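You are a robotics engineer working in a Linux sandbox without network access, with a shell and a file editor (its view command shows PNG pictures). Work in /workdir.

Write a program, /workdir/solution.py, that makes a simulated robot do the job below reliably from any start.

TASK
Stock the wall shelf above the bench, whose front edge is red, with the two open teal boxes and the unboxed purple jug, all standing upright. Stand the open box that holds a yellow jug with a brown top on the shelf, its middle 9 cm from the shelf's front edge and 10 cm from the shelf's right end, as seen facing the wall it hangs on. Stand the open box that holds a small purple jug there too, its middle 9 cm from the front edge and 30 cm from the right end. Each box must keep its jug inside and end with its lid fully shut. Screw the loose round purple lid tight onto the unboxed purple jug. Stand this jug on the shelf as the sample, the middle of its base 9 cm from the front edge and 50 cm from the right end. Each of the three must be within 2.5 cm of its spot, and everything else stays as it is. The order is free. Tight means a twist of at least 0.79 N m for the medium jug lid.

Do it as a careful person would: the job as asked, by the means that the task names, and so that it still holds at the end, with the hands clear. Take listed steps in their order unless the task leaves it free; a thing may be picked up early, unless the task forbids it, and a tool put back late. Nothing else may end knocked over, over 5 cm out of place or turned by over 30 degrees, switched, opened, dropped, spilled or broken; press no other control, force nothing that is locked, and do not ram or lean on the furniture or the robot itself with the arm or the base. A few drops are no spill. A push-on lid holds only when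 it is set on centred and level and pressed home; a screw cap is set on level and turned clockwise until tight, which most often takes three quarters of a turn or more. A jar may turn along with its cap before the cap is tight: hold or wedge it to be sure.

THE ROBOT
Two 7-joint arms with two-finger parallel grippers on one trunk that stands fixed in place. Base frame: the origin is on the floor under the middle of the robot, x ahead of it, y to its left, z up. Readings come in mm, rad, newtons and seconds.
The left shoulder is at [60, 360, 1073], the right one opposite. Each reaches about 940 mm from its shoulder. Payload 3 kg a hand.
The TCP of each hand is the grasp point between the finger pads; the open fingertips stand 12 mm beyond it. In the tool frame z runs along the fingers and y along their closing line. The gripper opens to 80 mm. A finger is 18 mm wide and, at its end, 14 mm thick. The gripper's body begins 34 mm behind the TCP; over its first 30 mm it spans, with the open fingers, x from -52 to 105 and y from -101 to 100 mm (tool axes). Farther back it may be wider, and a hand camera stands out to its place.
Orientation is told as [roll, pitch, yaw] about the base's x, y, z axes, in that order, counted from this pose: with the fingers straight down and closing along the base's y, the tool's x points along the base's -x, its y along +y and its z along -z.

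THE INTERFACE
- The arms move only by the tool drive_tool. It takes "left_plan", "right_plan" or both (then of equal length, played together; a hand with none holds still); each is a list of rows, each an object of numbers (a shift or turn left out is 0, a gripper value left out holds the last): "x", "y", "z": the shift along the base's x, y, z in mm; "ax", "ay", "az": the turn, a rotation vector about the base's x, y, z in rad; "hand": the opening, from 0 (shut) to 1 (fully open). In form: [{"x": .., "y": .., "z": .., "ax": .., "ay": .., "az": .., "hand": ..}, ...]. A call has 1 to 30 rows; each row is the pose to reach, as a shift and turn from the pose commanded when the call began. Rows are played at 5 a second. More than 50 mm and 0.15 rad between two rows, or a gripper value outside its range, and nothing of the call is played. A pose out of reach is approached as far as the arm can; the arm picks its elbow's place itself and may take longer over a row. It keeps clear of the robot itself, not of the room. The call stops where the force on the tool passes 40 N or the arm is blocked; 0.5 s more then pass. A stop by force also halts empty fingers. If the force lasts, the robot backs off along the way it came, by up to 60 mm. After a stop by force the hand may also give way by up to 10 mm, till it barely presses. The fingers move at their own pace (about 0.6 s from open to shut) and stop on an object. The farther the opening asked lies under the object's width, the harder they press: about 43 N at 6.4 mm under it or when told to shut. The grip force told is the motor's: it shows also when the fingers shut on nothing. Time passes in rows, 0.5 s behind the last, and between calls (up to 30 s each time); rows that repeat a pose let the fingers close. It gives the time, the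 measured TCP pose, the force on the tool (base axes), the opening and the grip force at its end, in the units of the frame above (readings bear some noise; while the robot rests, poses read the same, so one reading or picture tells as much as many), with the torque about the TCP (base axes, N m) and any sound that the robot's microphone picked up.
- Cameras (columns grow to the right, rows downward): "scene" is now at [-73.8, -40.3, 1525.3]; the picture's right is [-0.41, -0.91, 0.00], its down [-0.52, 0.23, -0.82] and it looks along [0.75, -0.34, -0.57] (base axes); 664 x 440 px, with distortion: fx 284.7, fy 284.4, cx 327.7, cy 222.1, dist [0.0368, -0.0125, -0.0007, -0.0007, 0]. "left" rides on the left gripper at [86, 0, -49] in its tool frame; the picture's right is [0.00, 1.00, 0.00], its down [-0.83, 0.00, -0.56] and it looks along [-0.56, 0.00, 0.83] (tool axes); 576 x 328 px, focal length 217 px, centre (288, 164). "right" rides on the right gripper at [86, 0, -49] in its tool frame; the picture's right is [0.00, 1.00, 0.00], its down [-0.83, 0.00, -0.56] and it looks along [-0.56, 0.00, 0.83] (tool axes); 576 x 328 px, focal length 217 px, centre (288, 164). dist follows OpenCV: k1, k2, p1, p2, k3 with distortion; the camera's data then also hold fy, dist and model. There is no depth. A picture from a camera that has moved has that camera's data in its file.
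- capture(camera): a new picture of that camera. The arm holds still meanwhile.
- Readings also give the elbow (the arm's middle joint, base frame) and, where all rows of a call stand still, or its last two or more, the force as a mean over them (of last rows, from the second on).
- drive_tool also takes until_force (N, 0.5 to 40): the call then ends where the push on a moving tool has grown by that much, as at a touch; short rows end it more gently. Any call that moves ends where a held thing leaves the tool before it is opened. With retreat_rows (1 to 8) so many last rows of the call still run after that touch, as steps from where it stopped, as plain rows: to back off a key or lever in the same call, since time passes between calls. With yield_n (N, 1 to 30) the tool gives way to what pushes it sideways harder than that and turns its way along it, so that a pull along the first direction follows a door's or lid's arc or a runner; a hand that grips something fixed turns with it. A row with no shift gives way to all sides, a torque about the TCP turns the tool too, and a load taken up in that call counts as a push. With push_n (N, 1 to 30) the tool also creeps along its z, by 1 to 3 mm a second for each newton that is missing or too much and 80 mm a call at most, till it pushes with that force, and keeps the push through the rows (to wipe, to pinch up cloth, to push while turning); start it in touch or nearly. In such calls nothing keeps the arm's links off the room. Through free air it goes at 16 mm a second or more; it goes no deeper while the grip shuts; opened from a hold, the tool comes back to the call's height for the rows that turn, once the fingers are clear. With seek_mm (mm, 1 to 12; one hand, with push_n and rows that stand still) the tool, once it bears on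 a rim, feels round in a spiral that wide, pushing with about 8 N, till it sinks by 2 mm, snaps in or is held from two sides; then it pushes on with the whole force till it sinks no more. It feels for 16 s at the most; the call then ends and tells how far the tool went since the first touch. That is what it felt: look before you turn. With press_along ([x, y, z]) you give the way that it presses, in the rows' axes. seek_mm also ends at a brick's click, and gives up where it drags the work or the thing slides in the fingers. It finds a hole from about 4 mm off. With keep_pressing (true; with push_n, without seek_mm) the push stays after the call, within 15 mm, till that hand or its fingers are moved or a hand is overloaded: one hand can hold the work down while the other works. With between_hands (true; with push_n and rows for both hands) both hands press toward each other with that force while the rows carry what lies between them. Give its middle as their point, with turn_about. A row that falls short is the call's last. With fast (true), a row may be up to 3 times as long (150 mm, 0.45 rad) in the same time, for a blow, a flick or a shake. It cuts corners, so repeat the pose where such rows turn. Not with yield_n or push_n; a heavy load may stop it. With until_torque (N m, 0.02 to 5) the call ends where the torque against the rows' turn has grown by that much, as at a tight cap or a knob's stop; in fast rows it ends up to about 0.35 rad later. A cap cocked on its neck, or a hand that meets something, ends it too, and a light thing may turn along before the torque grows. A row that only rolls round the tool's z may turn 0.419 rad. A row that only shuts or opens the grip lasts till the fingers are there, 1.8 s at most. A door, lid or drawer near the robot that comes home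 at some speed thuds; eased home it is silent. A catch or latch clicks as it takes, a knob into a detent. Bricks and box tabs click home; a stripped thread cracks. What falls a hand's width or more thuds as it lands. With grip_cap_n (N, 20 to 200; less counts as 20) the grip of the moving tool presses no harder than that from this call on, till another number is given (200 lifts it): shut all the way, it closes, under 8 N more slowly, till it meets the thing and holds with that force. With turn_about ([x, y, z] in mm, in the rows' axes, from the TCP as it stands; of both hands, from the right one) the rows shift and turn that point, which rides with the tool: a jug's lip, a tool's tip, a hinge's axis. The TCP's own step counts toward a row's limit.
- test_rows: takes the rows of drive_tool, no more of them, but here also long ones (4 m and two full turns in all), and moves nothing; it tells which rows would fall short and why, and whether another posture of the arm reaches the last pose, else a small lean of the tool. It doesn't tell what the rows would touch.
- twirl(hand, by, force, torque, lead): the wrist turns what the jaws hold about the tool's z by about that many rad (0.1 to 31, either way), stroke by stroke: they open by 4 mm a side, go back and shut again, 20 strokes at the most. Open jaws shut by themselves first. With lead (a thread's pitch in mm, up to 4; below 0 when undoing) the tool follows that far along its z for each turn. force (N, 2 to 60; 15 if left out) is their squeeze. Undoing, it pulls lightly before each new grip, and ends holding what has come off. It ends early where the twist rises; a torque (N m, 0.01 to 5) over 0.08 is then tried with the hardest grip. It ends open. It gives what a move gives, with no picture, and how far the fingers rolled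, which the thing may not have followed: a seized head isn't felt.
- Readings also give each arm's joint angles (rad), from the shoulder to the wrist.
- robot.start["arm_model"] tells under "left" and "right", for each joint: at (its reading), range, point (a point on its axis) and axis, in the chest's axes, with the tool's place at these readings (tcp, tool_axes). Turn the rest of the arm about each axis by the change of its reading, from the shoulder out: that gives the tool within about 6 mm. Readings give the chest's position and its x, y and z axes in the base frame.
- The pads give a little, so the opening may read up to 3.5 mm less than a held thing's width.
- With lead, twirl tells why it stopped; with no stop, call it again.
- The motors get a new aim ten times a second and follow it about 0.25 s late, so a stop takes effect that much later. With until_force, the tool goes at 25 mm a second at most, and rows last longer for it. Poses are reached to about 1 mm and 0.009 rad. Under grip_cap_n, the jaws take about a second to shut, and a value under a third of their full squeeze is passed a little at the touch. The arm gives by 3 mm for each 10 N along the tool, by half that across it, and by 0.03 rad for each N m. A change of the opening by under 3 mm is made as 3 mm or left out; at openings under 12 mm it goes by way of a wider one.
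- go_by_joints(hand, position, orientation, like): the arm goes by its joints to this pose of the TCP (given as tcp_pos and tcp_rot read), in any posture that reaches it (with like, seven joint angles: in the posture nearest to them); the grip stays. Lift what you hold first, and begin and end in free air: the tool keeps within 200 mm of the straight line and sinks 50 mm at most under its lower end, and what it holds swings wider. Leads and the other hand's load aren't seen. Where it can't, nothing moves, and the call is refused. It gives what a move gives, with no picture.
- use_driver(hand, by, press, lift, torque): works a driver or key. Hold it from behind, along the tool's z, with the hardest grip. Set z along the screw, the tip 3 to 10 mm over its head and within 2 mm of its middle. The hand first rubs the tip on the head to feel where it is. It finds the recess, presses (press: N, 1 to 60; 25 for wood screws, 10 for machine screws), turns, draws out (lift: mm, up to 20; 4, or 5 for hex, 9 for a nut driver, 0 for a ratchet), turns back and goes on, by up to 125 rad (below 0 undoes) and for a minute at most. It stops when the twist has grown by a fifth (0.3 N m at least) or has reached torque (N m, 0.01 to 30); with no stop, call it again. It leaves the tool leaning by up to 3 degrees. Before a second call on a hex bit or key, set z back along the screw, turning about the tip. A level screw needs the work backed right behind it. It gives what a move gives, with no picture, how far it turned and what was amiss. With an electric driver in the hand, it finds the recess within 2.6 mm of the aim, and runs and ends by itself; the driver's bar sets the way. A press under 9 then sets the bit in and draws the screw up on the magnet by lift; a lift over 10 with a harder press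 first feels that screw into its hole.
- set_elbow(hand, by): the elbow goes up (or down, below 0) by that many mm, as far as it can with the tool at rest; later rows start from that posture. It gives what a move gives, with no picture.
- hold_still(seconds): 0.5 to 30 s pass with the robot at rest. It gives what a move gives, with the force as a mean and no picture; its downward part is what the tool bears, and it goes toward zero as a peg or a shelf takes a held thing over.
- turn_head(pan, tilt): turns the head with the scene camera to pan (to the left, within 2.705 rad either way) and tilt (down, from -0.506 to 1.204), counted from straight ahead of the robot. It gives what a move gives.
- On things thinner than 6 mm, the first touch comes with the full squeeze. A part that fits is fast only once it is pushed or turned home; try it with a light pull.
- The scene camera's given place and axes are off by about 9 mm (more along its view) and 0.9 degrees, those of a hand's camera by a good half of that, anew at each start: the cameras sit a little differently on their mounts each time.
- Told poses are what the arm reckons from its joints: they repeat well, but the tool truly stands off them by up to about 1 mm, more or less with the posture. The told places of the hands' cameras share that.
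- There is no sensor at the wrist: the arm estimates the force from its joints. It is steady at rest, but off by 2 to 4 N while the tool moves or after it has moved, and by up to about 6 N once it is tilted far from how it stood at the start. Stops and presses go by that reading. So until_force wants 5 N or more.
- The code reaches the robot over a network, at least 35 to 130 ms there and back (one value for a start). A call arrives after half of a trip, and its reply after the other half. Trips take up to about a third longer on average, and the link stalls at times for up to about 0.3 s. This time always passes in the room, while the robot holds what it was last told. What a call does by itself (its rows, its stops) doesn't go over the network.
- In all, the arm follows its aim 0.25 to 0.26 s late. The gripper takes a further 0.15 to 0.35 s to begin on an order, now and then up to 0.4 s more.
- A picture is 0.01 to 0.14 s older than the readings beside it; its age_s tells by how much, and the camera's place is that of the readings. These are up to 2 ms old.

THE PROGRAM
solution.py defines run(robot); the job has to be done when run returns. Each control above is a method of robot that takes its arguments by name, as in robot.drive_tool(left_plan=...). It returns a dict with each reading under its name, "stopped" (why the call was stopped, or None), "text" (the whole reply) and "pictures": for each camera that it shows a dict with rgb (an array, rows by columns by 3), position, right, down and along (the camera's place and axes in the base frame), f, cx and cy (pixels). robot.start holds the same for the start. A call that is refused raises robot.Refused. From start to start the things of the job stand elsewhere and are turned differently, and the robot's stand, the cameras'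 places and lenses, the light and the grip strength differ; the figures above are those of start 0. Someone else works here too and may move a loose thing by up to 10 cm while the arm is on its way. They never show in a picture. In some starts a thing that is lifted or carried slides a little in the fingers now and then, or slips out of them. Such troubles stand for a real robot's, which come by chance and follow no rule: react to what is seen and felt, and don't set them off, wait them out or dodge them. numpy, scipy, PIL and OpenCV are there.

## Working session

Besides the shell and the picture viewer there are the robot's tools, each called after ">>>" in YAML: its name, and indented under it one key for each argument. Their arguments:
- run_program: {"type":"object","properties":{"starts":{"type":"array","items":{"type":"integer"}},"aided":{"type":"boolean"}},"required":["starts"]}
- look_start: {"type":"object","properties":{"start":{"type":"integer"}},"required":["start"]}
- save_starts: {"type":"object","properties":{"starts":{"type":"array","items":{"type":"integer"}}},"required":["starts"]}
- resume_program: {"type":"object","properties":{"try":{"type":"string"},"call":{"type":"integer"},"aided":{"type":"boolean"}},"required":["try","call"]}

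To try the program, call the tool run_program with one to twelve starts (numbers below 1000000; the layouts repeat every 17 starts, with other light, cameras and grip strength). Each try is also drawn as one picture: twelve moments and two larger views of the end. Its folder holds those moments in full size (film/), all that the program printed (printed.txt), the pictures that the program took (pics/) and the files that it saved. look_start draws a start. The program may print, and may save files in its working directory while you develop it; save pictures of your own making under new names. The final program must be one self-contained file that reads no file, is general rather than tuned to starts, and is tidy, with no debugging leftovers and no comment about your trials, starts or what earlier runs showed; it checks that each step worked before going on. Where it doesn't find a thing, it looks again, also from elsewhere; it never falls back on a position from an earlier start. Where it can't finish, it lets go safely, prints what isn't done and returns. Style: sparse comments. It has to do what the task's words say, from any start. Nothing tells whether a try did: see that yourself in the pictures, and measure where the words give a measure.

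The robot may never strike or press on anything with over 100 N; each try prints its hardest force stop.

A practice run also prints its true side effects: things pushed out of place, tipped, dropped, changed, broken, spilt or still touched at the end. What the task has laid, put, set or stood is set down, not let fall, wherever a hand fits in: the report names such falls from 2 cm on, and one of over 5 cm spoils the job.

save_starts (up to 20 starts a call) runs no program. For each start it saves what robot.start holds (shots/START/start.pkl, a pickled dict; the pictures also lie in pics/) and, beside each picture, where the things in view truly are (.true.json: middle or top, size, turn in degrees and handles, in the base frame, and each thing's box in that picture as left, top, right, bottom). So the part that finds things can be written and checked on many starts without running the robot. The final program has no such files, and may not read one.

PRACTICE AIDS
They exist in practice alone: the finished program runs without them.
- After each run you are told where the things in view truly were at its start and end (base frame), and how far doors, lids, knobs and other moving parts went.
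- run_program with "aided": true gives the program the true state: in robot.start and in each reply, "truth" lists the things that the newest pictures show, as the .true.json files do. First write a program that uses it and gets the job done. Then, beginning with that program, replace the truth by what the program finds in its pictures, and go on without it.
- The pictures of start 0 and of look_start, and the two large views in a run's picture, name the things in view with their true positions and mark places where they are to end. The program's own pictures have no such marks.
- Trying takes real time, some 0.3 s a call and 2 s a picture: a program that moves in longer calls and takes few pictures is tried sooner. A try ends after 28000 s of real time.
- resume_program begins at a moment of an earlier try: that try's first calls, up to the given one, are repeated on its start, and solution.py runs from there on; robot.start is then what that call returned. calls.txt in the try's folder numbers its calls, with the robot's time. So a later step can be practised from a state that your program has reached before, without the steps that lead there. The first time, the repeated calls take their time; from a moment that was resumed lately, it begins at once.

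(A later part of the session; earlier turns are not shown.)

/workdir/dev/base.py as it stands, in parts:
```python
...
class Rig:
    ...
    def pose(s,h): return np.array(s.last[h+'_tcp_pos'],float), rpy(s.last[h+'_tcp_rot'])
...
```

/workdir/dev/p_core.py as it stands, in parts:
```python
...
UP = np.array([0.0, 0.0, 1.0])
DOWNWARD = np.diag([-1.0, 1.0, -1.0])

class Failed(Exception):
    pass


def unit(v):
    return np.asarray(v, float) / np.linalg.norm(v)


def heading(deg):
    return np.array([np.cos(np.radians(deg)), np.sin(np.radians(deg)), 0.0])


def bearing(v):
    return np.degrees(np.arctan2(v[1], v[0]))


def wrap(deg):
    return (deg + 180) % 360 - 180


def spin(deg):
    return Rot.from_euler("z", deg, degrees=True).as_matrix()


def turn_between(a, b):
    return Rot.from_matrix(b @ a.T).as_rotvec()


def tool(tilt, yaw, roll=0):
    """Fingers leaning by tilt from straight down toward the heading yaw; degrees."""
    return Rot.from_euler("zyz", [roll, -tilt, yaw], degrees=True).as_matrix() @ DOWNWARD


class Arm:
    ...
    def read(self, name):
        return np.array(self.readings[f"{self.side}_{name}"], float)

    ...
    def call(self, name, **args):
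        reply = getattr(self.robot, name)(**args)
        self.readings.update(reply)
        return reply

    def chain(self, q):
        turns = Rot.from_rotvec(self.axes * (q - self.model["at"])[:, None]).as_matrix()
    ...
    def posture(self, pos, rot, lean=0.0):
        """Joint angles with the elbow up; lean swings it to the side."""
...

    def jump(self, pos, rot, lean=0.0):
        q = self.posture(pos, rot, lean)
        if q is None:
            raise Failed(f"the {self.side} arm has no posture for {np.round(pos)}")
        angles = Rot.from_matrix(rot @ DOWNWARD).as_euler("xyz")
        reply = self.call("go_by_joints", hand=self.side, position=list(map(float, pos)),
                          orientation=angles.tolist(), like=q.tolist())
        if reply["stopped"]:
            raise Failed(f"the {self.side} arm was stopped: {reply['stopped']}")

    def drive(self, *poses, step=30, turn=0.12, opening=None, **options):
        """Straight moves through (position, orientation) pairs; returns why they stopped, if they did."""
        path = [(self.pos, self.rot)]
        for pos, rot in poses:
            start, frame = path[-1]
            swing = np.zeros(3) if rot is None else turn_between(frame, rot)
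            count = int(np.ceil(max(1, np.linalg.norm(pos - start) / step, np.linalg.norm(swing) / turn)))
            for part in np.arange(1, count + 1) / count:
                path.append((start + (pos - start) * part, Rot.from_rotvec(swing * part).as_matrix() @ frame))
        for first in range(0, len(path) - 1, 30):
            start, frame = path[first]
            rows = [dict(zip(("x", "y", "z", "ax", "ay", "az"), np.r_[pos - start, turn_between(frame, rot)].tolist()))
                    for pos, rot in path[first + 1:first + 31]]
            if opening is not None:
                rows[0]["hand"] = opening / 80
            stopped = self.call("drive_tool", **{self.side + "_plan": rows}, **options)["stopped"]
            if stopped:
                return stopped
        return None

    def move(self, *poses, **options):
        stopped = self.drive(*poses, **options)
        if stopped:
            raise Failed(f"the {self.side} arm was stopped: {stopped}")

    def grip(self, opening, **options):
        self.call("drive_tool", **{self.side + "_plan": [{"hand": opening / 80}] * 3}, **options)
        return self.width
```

View /tmp/a.png

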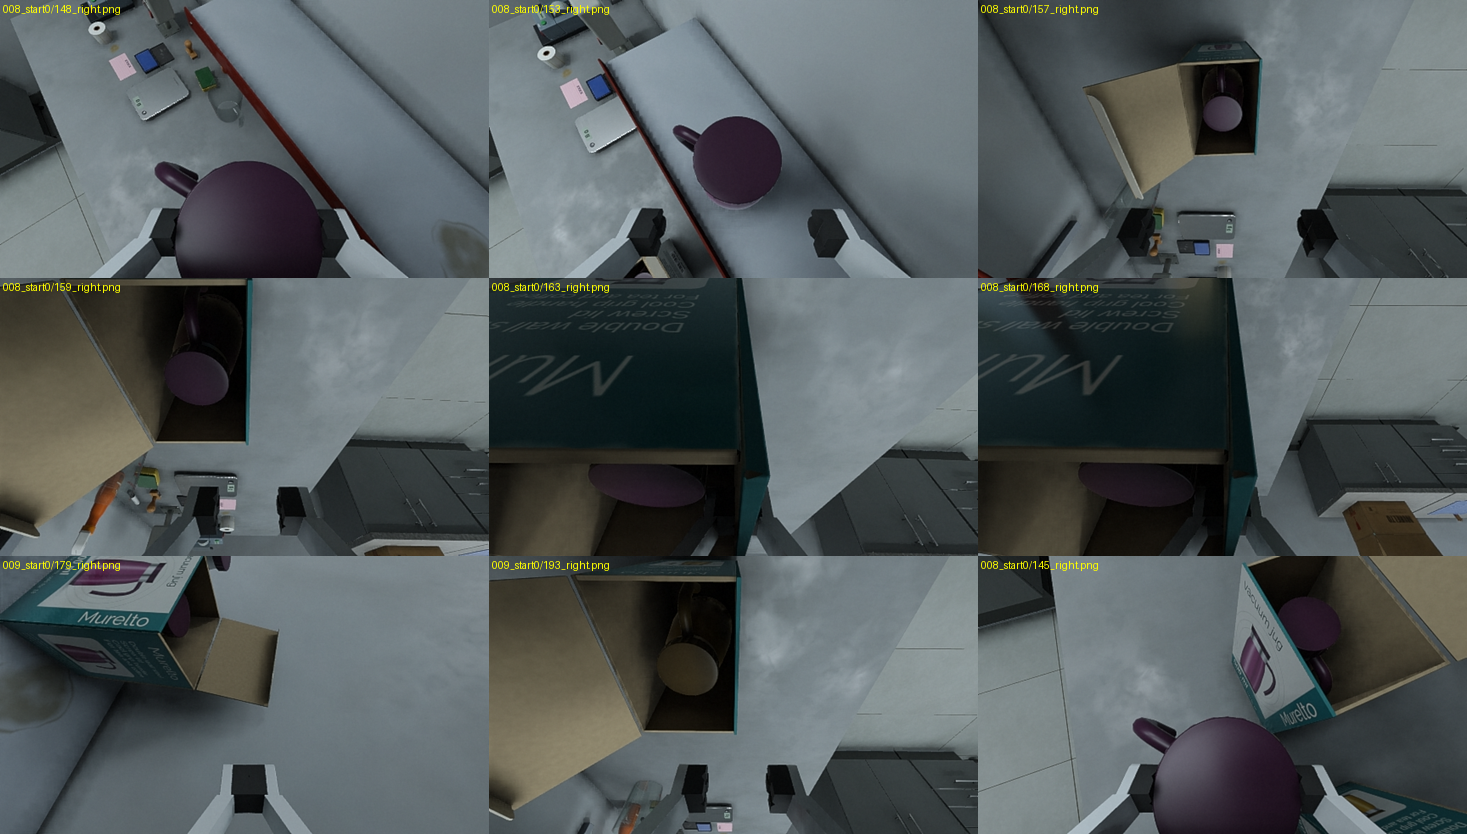

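```bash
cd /workdir/dev; python3 - <<'E'
s=open('p_core.py').read()
old=s[s.index('    def jump(self'):s.index('    def drive(self')]
new='''    def jump(self, pos, rot, lean=0.0):
        """Goes by the joints, in hops so short that the way is known."""
        now, goal = self.read("joint angles"), self.posture(pos, rot, lean)
        if goal is None:
            raise Failed(f"the {self.side} arm has no posture for {np.round(pos)}")
        hops = int(np.abs(goal - now)[:6].max() / 0.9) + 1
        for part in np.arange(1, hops + 1) / hops:
            q = now + (goal - now) * part
            place, frame = (pos, rot) if part == 1 else self.chain(q)[2:]
            angles = Rot.from_matrix(frame @ DOWNWARD).as_euler("xyz")
            stopped = self.call("go_by_joints", hand=self.side, position=place.tolist(),
                                orientation=angles.tolist(), like=q.tolist())["stopped"]
            if stopped:
                raise Failed(f"the {self.side} arm was stopped: {stopped}")

'''
s=s.replace(old,new)
s=s.replace('''        reply = getattr(self.robot, name)(**args)
''','''        try:
            reply = getattr(self.robot, name)(**args)
        except self.robot.Refused as refusal:
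            raise Failed(f"{name} was refused: {refusal}")
''')
s=s.replace('''class Failed(Exception):
    pass
''','''BOX = np.array([147.0, 105.0, 193.0])
JUG_HEIGHT, CAPPED_HEIGHT, HANDLE_REACH = 175.0, 179.0, 75.0
CAP_HEIGHT, CAP_RADIUS = 16.0, 36.0
SHELF_DEPTH, SHELF_LIP = 220.0, 20.0
SET_BACK = 90.0
SPOTS = {"jug": 500.0, "purple": 300.0, "yellow": 100.0}
TIGHT = 0.79


class Failed(Exception):
    pass


class Pose:
    """A place and a heading; for a box also the angle of its lid."""

    def __init__(self, pos, yaw=0.0, lid=0.0):
        self.pos, self.yaw, self.lid = np.array(pos, float), yaw, lid

    def at(self, *local):
        return self.pos + spin(self.yaw) @ local
''')
open('p_core.py','w').write(s)
E
cat > p_job.py <<'E'


def cuboid(*spans):
    return np.stack(np.meshgrid(*[np.linspace(a, b, int((b - a) / 20) + 2) for a, b in spans]), -1).reshape(-1, 3)


HAND = np.vstack([cuboid((-32, 32), (-101, 101), (-110, -34)), cuboid((-52, 106), (-22, 22), (-100, -36)),
                  cuboid((-10, 10), (-60, 60), (-34, 12)), cuboid((-55, 55), (-55, 55), (-250, -110))])


def gap(points, pose, low, high):
    local = (points - pose.pos) @ spin(pose.yaw)
    return np.linalg.norm(np.maximum(np.maximum(low - local, local - high), 0), axis=-1).min()


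class Job:
    def __init__(self, robot):
        readings = dict(robot.start)
        self.right, self.left = Arm(robot, "right", readings), Arm(robot, "left", readings)
        self.eyes = Eyes(self.right)
        self.bench = self.shelf = self.jug = self.cap = None
        self.boxes = {}

    def room(self, points, jug=False):
        """Least distance from the points to the boxes and, if asked, to the jug."""
        gaps = [999.0]
        for box in self.boxes.values():
            gaps += [gap(points, box, [-74, -53, -193], [74, 53, 0]), gap(points, box, [-74, -130, 0], [74, -53, 90])]
        if jug:
            gaps.append(gap(points, self.jug, [-51, -51, 0], [82, 51, JUG_HEIGHT]))
        return min(gaps)

    def roomiest(self, pos, choices, jug=False, enough=30):
        """The first of the (tilt, yaw, roll) choices that leaves the hand enough room, else the best."""
        return max(choices, key=lambda choice: min(enough, self.room(pos + HAND @ tool(*choice).T, jug)))

    def travel(self, pos, rot, lean=0.0):
        """Takes the right hand to a pose by a way above the things on the bench."""
        arm, clear = self.right, self.bench + 300
        if np.linalg.norm((pos - arm.pos)[:2]) > 30 or np.linalg.norm(turn_between(arm.rot, rot)) > 0.3:
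            if arm.pos[2] < clear - 5:
                arm.move((arm.pos + UP * (clear - arm.pos[2]), None))
            arm.jump(pos + UP * max(0, clear - pos[2]), rot, lean)
        if np.linalg.norm(pos - arm.pos) > 1:
            arm.move((pos, rot))

    def search(self, find, guess):
        """Looks for a thing from high up and from several sides."""
        views = []
        for yaw in (0, 90, 170):
            spot = self.shelf.at(np.clip(guess.pos[0] - self.shelf.pos[0], 200, 350), 380, 0)
            self.travel(np.r_[spot[:2], self.bench + 430] - 60 * heading(yaw), tool(0, yaw))
            views.append(self.eyes.look())
            seen = find(views, guess, 300)
            if seen:
                return seen
        raise Failed("it was not found again")

    def close_in(self, find, guess, vantage):
        """Follows a thing with the hand till it is seen to stand where the hand is aimed."""
        for _ in range(6):
            self.travel(*vantage(guess))
            seen = find([self.eyes.look()], guess, 120) or self.search(find, guess)
            if np.linalg.norm(seen.pos - guess.pos) < 8 and abs(wrap(seen.yaw - guess.yaw)) < 10:
                return seen
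            guess = seen
        raise Failed("it does not keep still")

    def take(self, pos, rot, widths, back=22):
        """Moves in gently along the fingers and grips; backs out unless the opening then lies within the widths."""
        arm, opening = self.right, self.right.width
        arm.move((pos - back * rot[:, 2], rot))
        if not arm.drive((pos, rot), until_force=8) and widths[0] < arm.grip(0) < widths[1]:
            return True
        arm.grip(min(80, opening))
        arm.move((pos - 60 * rot[:, 2], rot))
        return False

    def carry(self, *poses, **options):
        width = self.right.width
        self.right.move(*poses, **{"step": 22, **options})
        if self.right.width < width - max(1.5, width / 10):
            raise Failed("it slipped out of the fingers")

    def set_down(self, pos):
        """Lowers the load till it is borne, which should be near pos."""
        for _ in range(3):
            if self.right.drive((pos - UP * 14, None), until_force=7, step=4) and self.right.pos[2] < pos[2] + 12:
                return
        raise Failed("no support was felt")

    def park_left(self):
        self.left.jump(np.array([430.0, 400.0, 1250.0]), tool(0, -10))

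    def survey(self):
        self.park_left()
        self.shelf, self.jug, self.cap, self.boxes = self.eyes.survey()
        self.bench = self.jug.pos[2]
        self.travel(self.shelf.at(125, 225, 100), tool(0, 0))
        self.eyes.look()
        for tilt, yaw, roll, height in ((0, 10, 0, 130), (0, 100, 0, 260), (0, 190, 0, 130), (30, 0, 180, 140),
                                        (25, 100, 0, 160)):
            rot = tool(tilt, yaw, roll)
            self.travel(self.jug.pos + UP * JUG_HEIGHT - height * rot[:, 2], rot)
            self.jug = self.eyes.jug([self.eyes.look()], self.jug, 150) or self.jug
        for along, out, up, rot in ((90, 160, 170, tool(30, -60)), (260, 140, 190, tool(10, -70))):
            self.travel(self.shelf.at(along, out, up), rot)
            self.eyes.look()

    def free_spot(self, near, reach, apart):
        """A place on the bench near a point, clear of the boxes and of another place."""
        outermost = max(self.jug.pos[1], self.cap.pos[1]) + 30
        spots = near + cuboid((-reach, reach), (-150, 150), (0, 0))
        spots = spots[spots[:, 1] <= outermost]
        return max(spots, key=lambda spot: min(self.room(spot[None] + UP * 50), np.linalg.norm((spot - apart)[:2]) - 50, 160)
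                   - 0.05 * np.linalg.norm(spot - near))

    def present_jug(self, handle=110):
        """Stands the jug in the open, its handle toward the left hand."""
        arm, neck = self.right, UP * (JUG_HEIGHT - 4)

        def grasp_yaw(jug):
            turn = wrap(handle - jug.yaw)
            yaws = [wrap(jug.yaw + offset - 85) + 85 for offset in (180, 225, 135, 45, 315, 0)]
            return self.roomiest(jug.pos + neck, [(0, yaw) for yaw in yaws
                                                  if -40 < min(yaw, yaw + turn) and max(yaw, yaw + turn) < 205])[1]

        for _ in range(4):
            arm.grip(80)
            self.jug = self.close_in(self.eyes.jug, self.jug, lambda jug: (jug.pos + neck + UP * 55, tool(0, grasp_yaw(jug))))
            if abs(wrap(self.jug.yaw - handle)) < 20:
                return
            yaw = bearing(-arm.rot[:, 0])
            if not self.take(self.jug.pos + neck, tool(0, yaw), (56, 67)):
                continue
            spot = self.free_spot(np.r_[620, self.jug.pos[1], self.bench], 20, self.cap.pos)
            turn = wrap(handle - self.jug.yaw)
            self.carry((arm.pos + UP * 12, None), ((arm.pos + spot + neck) / 2 + UP * 12, tool(0, yaw + turn / 2)),
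                       (spot + neck + UP * 12, tool(0, yaw + turn)), step=15)
            self.set_down(spot + neck)
            self.jug = Pose(spot, handle)
        raise Failed("the jug could not be turned")

    def pick_cap(self):
        arm, sink = self.right, UP * -2

        def grasp(cap):
            return tool(*self.roomiest(cap.pos, [(0, yaw) for yaw in (60, 90, 30, 120, 0, 150, 180, -30)], jug=True))

        for _ in range(4):
            arm.grip(80)
            self.cap = self.close_in(self.eyes.cap, self.cap, lambda cap: (cap.pos + UP * 50, grasp(cap)))
            if self.take(self.cap.pos + sink, tool(0, bearing(-arm.rot[:, 0])), (66, 75)):
                self.carry((arm.pos + UP * 20, None), step=8)
                self.eyes.look()
                self.carry((arm.pos + UP * 270, None))
                return
        raise Failed("the lid could not be picked up")

    def over_mouth(self, jug):
        return jug.pos + UP * (JUG_HEIGHT + 110), tool(0, 200)

    def hold_handle(self):
        arm = self.left
        for _ in range(5):
            self.jug = jug = self.close_in(self.eyes.jug, self.jug, self.over_mouth)
            rot, out, pos = tool(52, jug.yaw + 180), heading(jug.yaw), jug.at(HANDLE_REACH, 0, 97)
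            arm.jump(pos + 70 * out + UP * 120, rot, 0.3)
            arm.move((pos + 45 * out, rot), opening=44)
            seen = self.eyes.jug([self.eyes.look()], jug, 120)
            if seen and np.linalg.norm(seen.pos - jug.pos) < 6:
                if not arm.drive((pos, rot), until_force=8) and 8 < arm.grip(0) < 18:
                    return
            self.release_handle()
        raise Failed("the jug's handle could not be held")

    def release_handle(self):
        arm = self.left
        back = unit(arm.rot[:, 2] * [-1, -1, 0])
        arm.grip(44)
        arm.move((arm.pos + 60 * back, None), (arm.pos + 80 * back + UP * 150, None))

    def regrip_cap(self, yaw):
        arm, rot = self.right, tool(0, yaw)
        arm.grip(80)
        arm.move((arm.pos + UP * 55, None))
        arm.jump(arm.pos, rot)
        cap = self.eyes.cap([self.eyes.look()], Pose(self.jug.at(0, 0, CAPPED_HEIGHT + 1)), 30)
        if not cap or not self.take(cap.pos - UP * 3, rot, (66, 75)):
            raise Failed("the lid could not be gripped on the jug")

    def screw_cap(self):
        arm = self.right
        self.jug = self.close_in(self.eyes.jug, self.jug, self.over_mouth)
        seat = self.jug.at(0, 0, CAPPED_HEIGHT + 1.5)
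        self.carry((seat + UP * 50, tool(0, 200)))
        self.eyes.look()
        self.carry((seat + UP * 20, tool(0, 200)))
        arm.drive((seat - UP * 10, None), until_force=6)
        print("touch", arm.pos - seat)
        for _ in range(4):
            if arm.drive(*[(arm.pos, spin(-turn) @ arm.rot) for turn in (60, 120, 180)], turn=0.11, push_n=8, until_torque=0.45):
                break
            self.regrip_cap(200)
        self.regrip_cap(self.jug.yaw + 20)
        arm.call("drive_tool", right_plan=[{}] * 4, push_n=15)
        twists = []
        for _ in range(20):
            arm.call("drive_tool", right_plan=[{"az": -0.02}] + [{"az": -0.04}] * 3)
            twists.append(arm.read("moment")[2])
            if twists[-1] > 1.2:
                break
        print("twists", np.round(twists, 2).tolist(), arm.read("finger_force"), arm.read("force"))
        arm.grip(80)
        arm.move((arm.pos + UP * 70, None))
        self.eyes.look()

    def cap_jug(self):
        self.present_jug()
        self.pick_cap()
        self.hold_handle()
        self.screw_cap()
        self.release_handle()
        self.park_left()

    def spot(self, name, forward=0.0):
        return self.shelf.at(SPOTS[name], forward - SET_BACK, 0)

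    def shelve_jug(self):
        arm = self.right

        def grasp(top, yaw):
            return top - UP * 4 - 3 * heading(yaw), tool(50, yaw, 180)

        def grasp_yaw(cap):
            return self.roomiest(cap.pos, [(50, yaw, 180) for yaw in (-20, -35, -50, -65, 0)], enough=20)[1]

        def vantage(cap):
            pos, rot = grasp(cap.pos, grasp_yaw(cap))
            return pos - 60 * rot[:, 2] + UP * 15, rot

        cap = Pose(self.jug.at(0, 0, CAPPED_HEIGHT))
        for _ in range(4):
            cap = self.close_in(self.eyes.cap, cap, vantage)
            if self.take(*grasp(cap.pos, bearing(arm.rot[:, 2])), (66, 75), back=50):
                break
        else:
            raise Failed("the jug could not be gripped")
        self.eyes.look()
        self.carry((arm.pos + UP * 15, None), step=8)
        self.eyes.look()
        pos, rot = grasp(self.spot("jug") + UP * CAPPED_HEIGHT, self.shelf.yaw - 35)
        self.carry((arm.pos + UP * 280, None), (pos + spin(self.shelf.yaw) @ [-70, 220, 45], rot))
        self.eyes.look()
        self.carry((pos + UP * 45, rot), (pos + UP * 15, rot), step=18)
        self.set_down(pos)
        print("jug down", arm.pos - pos)
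        arm.grip(80)
        arm.move((arm.pos - 60 * rot[:, 2] + UP * 10, rot))
        self.eyes.look()
        arm.move((self.shelf.at(290, 110, 230), rot))

    def shelve_box(self, name):
        arm, near = self.right, SPOTS[name] < 200
        tilt, lean = (5, -0.9) if near else (11.5, 0.0)

        def pinch(box):
            return box.at(8, 51, -20), tool(tilt, box.yaw)

        def vantage(box, height):
            pos, rot = pinch(box)
            return pos + UP * height, rot, lean

        box = self.close_in(self.eyes.box, self.boxes[name], lambda box: (box.at(-20, 10, 190), tool(0, 0), lean))
        for _ in range(4):
            arm.grip(32)
            box = self.close_in(self.eyes.box, box, lambda box: vantage(box, 100))
            if self.take(*pinch(box), (1.2, 6), back=40):
                break
        else:
            raise Failed("the box could not be gripped")
        del self.boxes[name]
        self.eyes.look()
        self.carry((arm.pos + UP * 15, None), step=8)
        self.eyes.look()
        pos, rot = pinch(Pose(self.spot(name, 4) + UP * BOX[2], self.shelf.yaw))
        out = heading(self.shelf.yaw + 90)
        self.carry((arm.pos + UP * 30, None), (arm.pos + UP * 300 + out * max(0, 280 - (arm.pos - pos) @ out), None),
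                   (pos + 260 * out + UP * 45, rot))
        self.eyes.look()
        self.carry((pos + UP * 45, rot), (pos + UP * 12, rot), step=18)
        arm.drive((pos + UP * 12 - out * 69, rot), until_force=10)
        self.carry((pos + UP * 12, rot), step=15)
        self.eyes.look()
        self.set_down(pos)
        print("box down", arm.pos - pos)
        arm.grip(36)
        arm.move((arm.pos + 12 * out, rot), (pos + 12 * out + UP * 45, rot), (pos + 120 * out + UP * 60, rot), step=20)
        return Pose(self.spot(name, 4) + UP * BOX[2], self.shelf.yaw, 99)

    def shut_lid(self, box):
        arm = self.right

        def on_lid(angle, radius, off, inward):
            along, across = heading(angle)[:2], heading(angle + 90)[:2]
            y, z = radius * along + off * across
            return box.at(inward - BOX[0] / 2, y - BOX[1] / 2, z), tool(78, box.yaw - 28, -90)

        stand = box.at(-140, 115, 110), tool(78, box.yaw - 28, -90)
        arm.move(stand, opening=0)
        self.eyes.look()
        arm.move((box.at(-150, 20, 90), stand[1]))
        box = self.eyes.box([self.eyes.look()], box, 40)
        print("lid", box.lid, box.pos, box.yaw)
        arm.move(on_lid(box.lid, 68, 26, -28), step=20)
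        arm.move(on_lid(box.lid, 68, 26, 0), until_force=8)
        arm.move(*[on_lid(angle, 70, 18, min(8, (box.lid - angle) / 8)) for angle in np.linspace(box.lid - 8, 12, 12)], step=10)
        arm.drive(on_lid(0, 72, 6, 8), until_force=7, step=1.5)
        print("pressed", arm.pos - box.pos, arm.read("force"))
        arm.move((arm.pos + UP * 30, None), stand)
        print("lid", self.eyes.box([self.eyes.look()], box, 40).lid)
        arm.move((box.at(0, 240, 60), tool(10, 0)))


def run(robot):
    job = Job(robot)
    job.survey()
    job.cap_jug()
    job.shelve_jug()
    for name in ("purple", "yellow"):
        job.shut_lid(job.shelve_box(name))
    job.eyes.look("scene")
E
cat > p_truth.py <<'E'


import json, sys, traceback
LOG = []
_call = Arm.call
def _logged(self, name, **k):
    o = _call(self, name, **k)
    rd = self.readings
    ex = [l for l in o['text'].split('\n') if not l.startswith(('left', 'right', 'chest', 'head', 'time', 'taken', 'stops so'))]
    who = '>'.join([f.name for f in traceback.extract_stack() if f.filename.endswith('solution.py')][1:-1])
    if ex and not all('as much as was asked' in e or 'torque against' in e for e in ex): print('   !', rd['time_s'], who, [e[:110] for e in ex])
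    LOG.append(dict(name=name, who=who, t=rd['time_s'], truth=rd.get('truth') if name == 'capture' else None, camera=k.get('camera'),
                    **{n: rd[n] for n in rd if n.startswith(('right_', 'left_'))}))
    json.dump(LOG[-1], _logfile); _logfile.write('\n'); _logfile.flush()
    return o
_logfile = open('log.jsonl', 'w')
Arm.call = _logged
E
cat > p_stub.py <<'E'


class Eyes:
    def __init__(self, arm):
        self.arm = arm; self.last = {}
    def look(self, camera='right'):
        self.arm.call('capture', camera=camera); return self.arm.readings['truth']
    def get(self, views, name, near, reach):
        L = [t for t in views[-1] if t['name'] == name and (near is None or np.linalg.norm((np.array(t['centre']) - near.pos)[:2]) < reach + 20)]
        if not L: print('   not seen', name); return None
        t = min(L, key=lambda t: np.linalg.norm(np.array(t['centre']) - near.pos)) if near else L[0]
        if t.get('tilt'): print('   tilt', name, t['tilt'], t['centre'])
        return t
    def note(self, name, seen, guess):
        if guess and (np.linalg.norm(seen.pos - guess.pos) > 6 or abs(wrap(seen.yaw - guess.yaw)) > 5): print('   MOVED', self.arm.readings['time_s'], name, guess.pos.round(), (seen.pos - guess.pos).round(), wrap(seen.yaw - guess.yaw), 'hands at', (self.arm.pos-guess.pos).round(), (self.arm.readings['left_tcp_pos']-guess.pos).round())
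        return seen
    def jug(self, views, guess, reach):
        t = self.get(views, 'medium vacuum jug', guess, reach)
        if t:
            J = np.array(t['centre']) - 16 * heading(t['yaw']); J[2] = t['foot_top_z'][0]; return self.note('jug', Pose(J, t['yaw']), guess)
    def cap(self, views, guess, reach):
        t = self.get(views, 'medium jug lid', guess, reach)
        if t: return self.note('cap', Pose(np.array(t['centre']) + UP * 8), guess)
    def box(self, views, guess, reach):
        t = self.get(views, 'small jug box', guess, reach)
        if t:
            B = Pose(np.array(t['centre']) + UP * 96.5, wrap(t['yaw'] + 180)); l = self.get(views, 'small jug box lid', B, 100); B.lid = l['now'] if l else guess.lid
            return self.note('box', B, guess)
    def survey(self):
        v = [self.look('right') + self.look('scene')]
        s = [t for t in v[0] if t['name'] == 'display shelf'][0]['top']; by = s[1] + 355
        self.arm.jump(np.array([400, by + 100, 1300.]), tool(0, 0)); v = [v[0] + self.look()]
        boxes = {n: self.box(v, Pose([x, by, 1012.5]), 60) for n, x in (('yellow', 420), ('purple', 680))}
        return Pose([s[0] - 420, s[1] + 110, s[2]]), self.jug(v, None, 0), self.cap(v, None, 0) or Pose([420, by + 200, 836]), boxes
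E
cat p_core.py p_truth.py p_stub.py p_job.py > ../solution.py; python3 -c "import ast;ast.parse(open('../solution.py').read())"
```

```text
(no output)
```

>>> run_program:
  starts: [0,2]
  aided: true

```text
start 0: the program ran to its end; ended at 284 s after 179 calls; force stops 0; side effects: none; picture: runs/012_start0/film.png
truly, at the start (base frame, mm): small jug box middle [680.0, -200.0, 916.0], turned 180.0 degrees; display shelf top [695.0, -555.0, 1200.0], turned 90.0 degrees; small jug box lid middle [680.0, -288.0, 1053.0], turned to 133.7 degrees (shut 0.0, open 170.0); small jug box middle [420.0, -200.0, 916.0], turned 180.0 degrees; small jug box lid middle [420.0, -288.0, 1053.0], turned to 133.7 degrees (shut 0.0, open 170.0); medium vacuum jug middle [612.0, -34.0, 907.0], turned -180.0 degrees
truly, at the end (base frame, mm): small jug box middle [574.0, -530.0, 1296.0], turned 180.0 degrees; display shelf top [695.0, -555.0, 1200.0], turned 90.0 degrees; small jug box lid middle [574.0, -529.0, 1391.0], turned to -0.0 degrees (shut 0.0, open 170.0); small jug box middle [375.0, -531.0, 1296.0], turned 179.0 degrees; small jug box lid middle [375.0, -530.0, 1391.0], turned to -0.0 degrees (shut 0.0, open 170.0); medium vacuum jug middle [773.0, -519.0, 1287.0], turned 94.0 degrees; small jug lid middle [390.0, -531.0, 1348.0], turned 179.0 degrees; small vacuum jug middle [374.0, -531.0, 1278.0], turned 179.0 degrees; small jug lid middle [590.0, -530.0, 1348.0], turned 180.0 degrees; small vacuum jug middle [573.0, -530.0, 1278.0], turned 180.0 degrees
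truly, parts that move: small jug box lid turns from 0 (shut) to 170 (open) degrees: 133.7 at the start, 133.7 to 133.7 on the way, 133.7 at the end; small jug box lid turns from 0 (shut) to 170 (open) degrees: 133.7 at the start, 133.7 to 133.7 on the way, 133.7 at the end; shopping basket right handle turns from 90 (shut) to -12 (open) degrees: 90 at the start, 90 to 90 on the way, 90 at the end; small jug box lid turns from 0 (shut) to 170 (open) degrees: 133.2 at the start, 133.2 to 133.2 on the way, 133.2 at the end; small jug box lid turns from 0 (shut) to 170 (open) degrees: 133.2 at the start, 133.2 to 133.2 on the way, 133.2 at the end; small jug box lid turns from 0 (shut) to 170 (open) degrees: 133.2 at the start, 133.2 to 133.2 on the way, 133.2 at the end; small jug box lid turns from 0 (shut) to 170 (open) degrees: 132.9 at the start, 132.9 to 132.9 on the way, 132.9 at the end; small jug box lid turns from 0 (shut) to 170 (open) degrees: 132.7 at the start, 132.7 to 132.7 on the way, 132.7 at the end
   not seen medium jug lid
touch [-0.47232229  0.13508193 -0.5       ]
   ! 111.1 cap_jug>screw_cap>drive ['stopped in row 29 (right hand): the torque grew by the amount asked; the commanded pose is now the measured on']
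twists [0.77, 0.83, 0.95, 1.08, 1.1, 1.35] 42.8 [-6.9 -5.  15.2]
jug down [-0.44254387 -0.22072931  1.        ]
box down [-0.1  1.  -0.4]
lid 97.9 [ 574.  -531.  1392.5] 0.0
   ! 222.0 shut_lid>drive ['heard: thud', 'stopped in row 16 (right hand): the force on the tool changed by as much as was asked; the commanded pose now ']
pressed [-65.2  17.1  15.2] [ 1.3 -0.9  6.6]
lid -0.0
box down [ 0.3 -0.1 -1.1]
lid 99.2 [ 375.  -532.  1392.5] 0.0
   ! 277.1 shut_lid>drive ['heard: thud', 'stopped in row 15 (right hand): the force on the tool changed by as much as was asked; the commanded pose now ']
pressed [-65.6  17.1  15.3] [ 0.6 -1.3  5.9]
lid -0.0

start 2: the program ran to its end; ended at 299 s after 189 calls; force stops 0; side effects: none; picture: runs/012_start2/film.png
truly, at the start (base frame, mm): small jug box middle [680.0, -250.0, 916.0], turned 180.0 degrees; display shelf top [695.0, -605.0, 1200.0], turned 90.0 degrees; small jug box lid middle [680.0, -338.0, 1053.0], turned to 133.7 degrees (shut 0.0, open 170.0); small jug box middle [420.0, -250.0, 916.0], turned 180.0 degrees; small jug box lid middle [420.0, -338.0, 1053.0], turned to 133.7 degrees (shut 0.0, open 170.0); medium vacuum jug middle [617.0, -120.0, 907.0], turned -180.0 degrees
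truly, at the end (base frame, mm): small jug box middle [575.0, -580.0, 1296.0], turned 179.0 degrees; display shelf top [695.0, -605.0, 1200.0], turned 90.0 degrees; small jug box lid middle [575.0, -579.0, 1391.0], turned to -0.0 degrees (shut 0.0, open 170.0); small jug box middle [375.0, -579.0, 1296.0], turned 180.0 degrees; small jug box lid middle [375.0, -578.0, 1391.0], turned to -0.0 degrees (shut 0.0, open 170.0); medium vacuum jug middle [775.0, -569.0, 1287.0], turned 92.0 degrees; small jug lid middle [391.0, -579.0, 1348.0], turned 179.0 degrees; small vacuum jug middle [375.0, -579.0, 1278.0], turned 179.0 degrees; small jug lid middle [590.0, -580.0, 1348.0], turned 179.0 degrees; small vacuum jug middle [574.0, -580.0, 1278.0], turned 179.0 degrees
truly, parts that move: small jug box lid turns from 0 (shut) to 170 (open) degrees: 133.7 at the start, 133 to 133.7 on the way, 133 at the end; small jug box lid turns from 0 (shut) to 170 (open) degrees: 133.7 at the start, 133.4 to 133.7 on the way, 133.4 at the end; shopping basket right handle turns from 90 (shut) to -12 (open) degrees: 90 at the start, 90 to 90 on the way, 90 at the end; small jug box lid turns from 0 (shut) to 170 (open) degrees: 132.9 at the start, 132.9 to 132.9 on the way, 132.9 at the end; small jug box lid turns from 0 (shut) to 170 (open) degrees: 132.7 at the start, 132.7 to 132.7 on the way, 132.7 at the end; small jug box lid turns from 0 (shut) to 170 (open) degrees: 132.5 at the start, 132.5 to 132.5 on the way, 132.5 at the end; small jug box lid turns from 0 (shut) to 170 (open) degrees: 98.7 at the start, 98.7 to 98.7 on the way, 98.7 at the end; small jug box lid turns from 0 (shut) to 170 (open) degrees: 98.7 at the start, 98.7 to 98.7 on the way, 98.7 at the end
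   not seen medium jug lid
   MOVED 52.0 jug [640. -26. 820.] [51. 22.  0.] 0.0 hands at [ -0.   0. 226.] [-210.  426.  430.]
   MOVED 55.8 jug [691.  -4. 820.] [6. 2. 0.] 0.0 hands at [ -0.  -0. 226.] [-262.  404.  430.]
touch [-0.27232229  0.43508193  8.6       ]
   ! 119.0 cap_jug>screw_cap>drive ['stopped in row 30 (right hand): the torque grew by the amount asked; the commanded pose is now the measured on']
twists [0.46, 0.67, 0.71, 0.68, 0.71, 0.84, 0.98, 1.18, 1.21] 25.9 [-10.3  -3.1  13.1]
jug down [-0.64254387 -0.02072931 -0.1       ]
box down [-0.2  0.8  0.6]
lid 98.6 [ 575.  -580.  1392.5] 0.0
   ! 236.0 shut_lid>drive ['heard: thud', 'stopped in row 16 (right hand): the force on the tool changed by as much as was asked; the commanded pose now ']
pressed [-65.3  17.   15.5] [-4.2  1.3  1.3]
lid -0.0
box down [ 0.1  0.7 11.7]
lid 99.5 [ 376.  -580.  1392.5] 0.0
   ! 292.7 shut_lid>drive ['heard: thud', 'stopped in row 15 (right hand): the force on the tool changed by as much as was asked; the commanded pose now ']
pressed [-64.8  16.4  15.7] [-4.7  0.9  0.9]
lid -0.0
```

```bash
cd /workdir; cat > dev/show.py <<'E'
import json,sys,numpy as np
L=[json.loads(l) for l in open(sys.argv[1]+'/log.jsonl')]
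t0,t1=float(sys.argv[2]),float(sys.argv[3]); names=sys.argv[4:]
h='left' if 'left' in names else 'right'
for i,e in enumerate(L):
    if t0<=e['t']<=t1:
        s='%d %.1f %s %s p%s r%s F%s M%s w%s'%(i+1,e['t'],e['who'][-34:],e['name'][:5],e[h+'_tcp_pos'],np.round(e[h+'_tcp_rot'],2).tolist(),e[h+'_force'],e[h+'_moment'],e[h+'_gripper_width'])
        if e['truth']: s='%d %.1f %s '%(i+1,e['t'],e['who'][-30:])+' '.join('%s%s y%s t%s'%(t['name'][-7:],t['centre'],t.get('yaw',t.get('now')),t.get('tilt')) for t in e['truth'] if t['name'] in names)
        print(s.replace(', ',','))
E
python3 dev/show.py runs/012_start2 40 58 'medium vacuum jug'; python3 dev/show.py runs/012_start2 66 120 'medium vacuum jug' 'medium jug lid' | grep -v go_by; python3 dev/show.py runs/012_start2 255 280 'small jug box'
```

```text
33 42.9 p_jug>present_jug>carry>move>drive drive p[640.4,-26.2,1001.7] r[0.0,0.0,1.14] F[0.6,-0.9,-4.5] M[0.02,-0.01,-0.02] w62.3
34 44.7 cap_jug>present_jug>set_down>drive drive p[640.6,-26.2,990.6] r[0.0,0.0,1.14] F[-1.3,-0.6,-0.9] M[0.02,-0.27,0.14] w62.3
35 46.3 cap_jug>present_jug>grip drive p[640.6,-26.2,990.6] r[0.0,0.0,1.14] F[-0.9,0.0,1.4] M[-0.06,-0.19,0.1] w80.0
36 47.9 ent_jug>close_in>travel>move>drive drive p[639.8,-25.7,1119.9] r[0.0,0.0,1.14] F[-2.1,-1.7,0.3] M[0.22,-0.37,-0.19] w80.0
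37 50.8 g>present_jug>close_in>travel>jump go_by p[640.1,-26.9,1120.2] r[0.0,0.0,-0.44] F[-1.5,-1.4,0.5] M[0.13,-0.26,-0.16] w80.0
38 52.0 ent_jug>close_in>travel>move>drive drive p[639.5,-25.9,1046.0] r[-0.0,-0.0,-0.43] F[-1.9,0.0,-0.1] M[-0.07,-0.36,-0.03] w80.0
39 52.0 _jug>present_jug>close_in>look uum jug[686.0,11.0,907.0] y110.0 t0
40 53.2 ent_jug>close_in>travel>move>drive drive p[639.3,-26.0,1120.1] r[-0.0,-0.0,-0.43] F[-1.5,-0.6,0.8] M[0.02,-0.28,-0.23] w80.0
41 54.6 g>present_jug>close_in>travel>jump go_by p[691.5,-4.0,1120.6] r[-0.0,-0.0,-0.43] F[-2.0,-1.4,0.2] M[-0.01,-0.36,-0.07] w80.0
42 55.8 ent_jug>close_in>travel>move>drive drive p[691.1,-4.2,1045.6] r[0.0,0.0,-0.44] F[-0.6,-0.1,1.5] M[0.07,-0.15,-0.06] w80.0
43 55.8 _jug>present_jug>close_in>look uum jug[692.0,13.0,907.0] y110.0 t0
44 57.1 cap_jug>pick_cap>grip drive p[691.2,-4.1,1045.5] r[0.0,0.0,-0.44] F[-0.4,-0.4,0.6] M[0.09,-0.2,-0.04] w80.0
51 66.1 cap_jug>pick_cap>take>drive drive p[419.7,-50.1,834.0] r[-0.0,0.0,1.05] F[-0.9,-0.8,1.2] M[0.21,-0.25,0.09] w80.0
52 67.7 cap_jug>pick_cap>take>grip drive p[419.4,-50.4,834.0] r[-0.0,0.0,1.05] F[-0.5,-1.3,0.0] M[0.22,-0.14,0.07] w70.5
53 68.9 cap_jug>pick_cap>carry>move>drive drive p[419.5,-50.1,853.7] r[-0.0,0.0,1.05] F[-1.5,0.0,-0.6] M[-0.07,-0.19,-0.19] w70.5
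54 68.9 cap_jug>pick_cap>look uum jug[692.0,13.0,907.0] y110.0 t0 jug lid[419.0,-50.0,848.0] y90.0 t0
55 72.2 cap_jug>pick_cap>carry>move>drive drive p[418.9,-50.1,1123.8] r[-0.0,0.0,1.05] F[-0.5,-0.8,-0.5] M[0.07,-0.14,-0.03] w70.5
58 78.0 _handle>close_in>travel>move>drive drive p[697.8,-2.3,1104.9] r[0.0,0.0,-2.79] F[-1.0,-1.6,-0.2] M[0.11,-0.19,0.09] w70.5
59 78.0 _jug>hold_handle>close_in>look uum jug[692.0,13.0,907.0] y110.0 t0 jug lid[698.0,-2.0,1099.0] y-130.0 t0
62 83.5 cap_jug>hold_handle>move>drive drive p[697.4,-1.7,1105.1] r[0.0,0.0,-2.79] F[-1.5,0.2,1.2] M[-0.05,-0.29,-0.06] w70.5
63 83.5 cap_jug>hold_handle>look uum jug[692.0,13.0,907.0] y110.0 t0 jug lid[697.0,-2.0,1099.0] y-130.0 t0
64 86.0 cap_jug>hold_handle>drive drive p[697.6,-1.9,1104.8] r[0.0,0.0,-2.79] F[-1.0,1.2,1.2] M[-0.21,-0.24,-0.08] w70.5
65 87.6 cap_jug>hold_handle>grip drive p[697.5,-1.8,1104.9] r[0.0,0.0,-2.79] F[-1.1,1.2,1.2] M[-0.2,-0.22,-0.08] w70.5
66 87.6 ap_jug>screw_cap>close_in>look uum jug[691.0,13.0,907.0] y110.0 t0 jug lid[697.0,-2.0,1099.0] y-130.0 t0
67 88.8 cap_jug>screw_cap>carry>move>drive drive p[696.9,-2.5,1051.0] r[0.0,0.0,-2.8] F[-1.2,0.8,0.0] M[-0.04,-0.22,-0.07] w70.5
68 88.8 cap_jug>screw_cap>look uum jug[691.0,13.0,907.0] y110.0 t0 jug lid[697.0,-2.0,1045.0] y-130.0 t0
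69 89.9 cap_jug>screw_cap>carry>move>drive drive p[696.7,-1.8,1020.0] r[-0.01,0.0,-2.79] F[-0.4,-0.6,-0.4] M[0.04,-0.12,-0.09] w70.5
70 91.3 cap_jug>screw_cap>drive drive p[696.2,-1.6,1009.1] r[-0.0,0.0,-2.79] F[0.0,0.2,0.9] M[0.05,-0.18,-0.02] w70.3
71 99.9 cap_jug>screw_cap>drive drive p[696.7,-2.0,998.9] r[-0.01,-0.01,0.35] F[-1.1,-2.9,6.0] M[0.03,-0.17,0.04] w70.5
72 101.9 cap_jug>screw_cap>regrip_cap>grip drive p[696.8,-2.1,998.9] r[-0.01,-0.0,0.35] F[-1.0,0.1,0.3] M[0.01,-0.21,-0.02] w80.0
73 102.9 ug>screw_cap>regrip_cap>move>drive drive p[695.8,-1.0,1050.0] r[-0.0,-0.0,0.35] F[-2.3,1.7,1.7] M[-0.29,-0.34,-0.18] w80.0
75 107.7 _jug>screw_cap>regrip_cap>look uum jug[691.0,13.0,907.0] y110.0 t0 jug lid[697.0,-2.0,993.0] y50.0 t0
76 108.6 rew_cap>regrip_cap>take>move>drive drive p[696.9,-1.8,1021.0] r[0.0,0.0,-2.79] F[-0.8,-0.8,0.2] M[0.06,-0.08,-0.15] w80.0
77 110.1 ug>screw_cap>regrip_cap>take>drive drive p[697.1,-1.7,997.3] r[0.0,-0.0,-2.79] F[-1.2,-0.7,-0.1] M[0.08,-0.22,0.05] w80.0
78 111.7 jug>screw_cap>regrip_cap>take>grip drive p[697.2,-2.1,997.5] r[0.0,0.0,-2.79] F[0.1,-1.0,-1.6] M[0.03,-0.11,-0.05] w70.5
79 119.0 cap_jug>screw_cap>drive drive p[696.8,-2.0,995.3] r[0.0,-0.0,0.41] F[0.9,0.0,0.8] M[-0.06,-0.2,-0.07] w70.5
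167 256.4 shelve_box>carry>move>drive drive p[428.2,-199.4,1007.4] r[0.0,-0.09,-0.0] F[-1.2,-0.2,0.4] M[0.22,-0.22,-0.1] w2.9
168 256.4 shelve_box>look jug box[575.0,-580.0,1296.0] y179.0 t0 jug box[421.0,-249.0,919.0] y180.0 t1
169 262.2 shelve_box>carry>move>drive drive p[382.8,-268.9,1418.1] r[-0.01,-0.09,0.0] F[-1.1,-0.7,-3.7] M[0.22,-0.33,0.01] w2.9
170 262.2 shelve_box>look jug box[575.0,-580.0,1296.0] y179.0 t0 jug box[375.0,-319.0,1330.0] y-180.0 t0
171 266.3 shelve_box>carry>move>drive drive p[383.7,-530.7,1385.1] r[-0.0,-0.09,0.0] F[-0.2,-0.1,-3.2] M[0.13,-0.15,0.13] w2.9
172 269.6 shelve_box>drive drive p[382.7,-599.2,1384.9] r[-0.0,-0.09,0.0] F[-1.3,0.8,-4.6] M[0.05,-0.14,-0.12] w2.9
173 271.2 shelve_box>carry>move>drive drive p[383.1,-529.8,1384.5] r[0.0,-0.09,0.0] F[-0.2,0.6,-1.8] M[-0.2,-0.42,0.05] w2.9
174 271.2 shelve_box>look jug box[575.0,-580.0,1296.0] y179.0 t0 jug box[375.0,-580.0,1297.0] y-180.0 t0
175 272.4 shelve_box>set_down>drive drive p[383.1,-529.3,1384.7] r[0.0,-0.09,0.0] F[0.4,0.2,-1.2] M[-0.08,-0.22,0.08] w2.9
176 274.0 shelve_box>grip drive p[383.1,-529.3,1384.6] r[0.0,-0.09,0.0] F[-0.1,0.3,0.3] M[-0.07,-0.32,0.05] w35.7
177 276.4 shelve_box>move>drive drive p[382.5,-410.9,1432.4] r[0.0,-0.09,0.0] F[-1.2,-1.3,0.8] M[0.16,-0.35,0.14] w35.7
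```

```bash
cd /workdir/dev; python3 - <<'E'
s=open('p_job.py').read()
s=s.replace('''        for _ in range(3):
            if self.right.drive((pos - UP * 14, None), until_force=7, step=4) and self.right.pos[2] < pos[2] + 12:
                return
''','''        touch = np.inf
        for _ in range(5):
            if self.right.drive((pos - UP * 14, None), until_force=7, step=4) and touch - self.right.pos[2] < 1.5:
                return
            touch = self.right.pos[2]
''')
s=s.replace('guess.pos) < 8 and','guess.pos) < 4 and')
s=s.replace('''        print("touch", arm.pos - seat)
''','''        print("touch", arm.pos - seat)
        if arm.pos[2] > seat[2] + 4:
            print(arm.call("drive_tool", right_plan=[{}] * 3, push_n=10, seek_mm=4)["text"].split("\\n")[-1][:200], arm.pos - seat)
''')
s=s.replace('''        print("lid", box.lid, box.pos, box.yaw)\n''','')
s=s.replace('''        print("pressed", arm.pos - box.pos, arm.read("force"))\n''','')
open('p_job.py','w').write(s)
s=open('p_truth.py').read()
s=s.replace("'torque against' in e","'torque grew' in e or 'heard: thud'==e and 'shut_lid' in who")
open('p_truth.py','w').write(s)
E
cat p_core.py p_truth.py p_stub.py p_job.py > ../solution.py
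```

```text
(no output)
```

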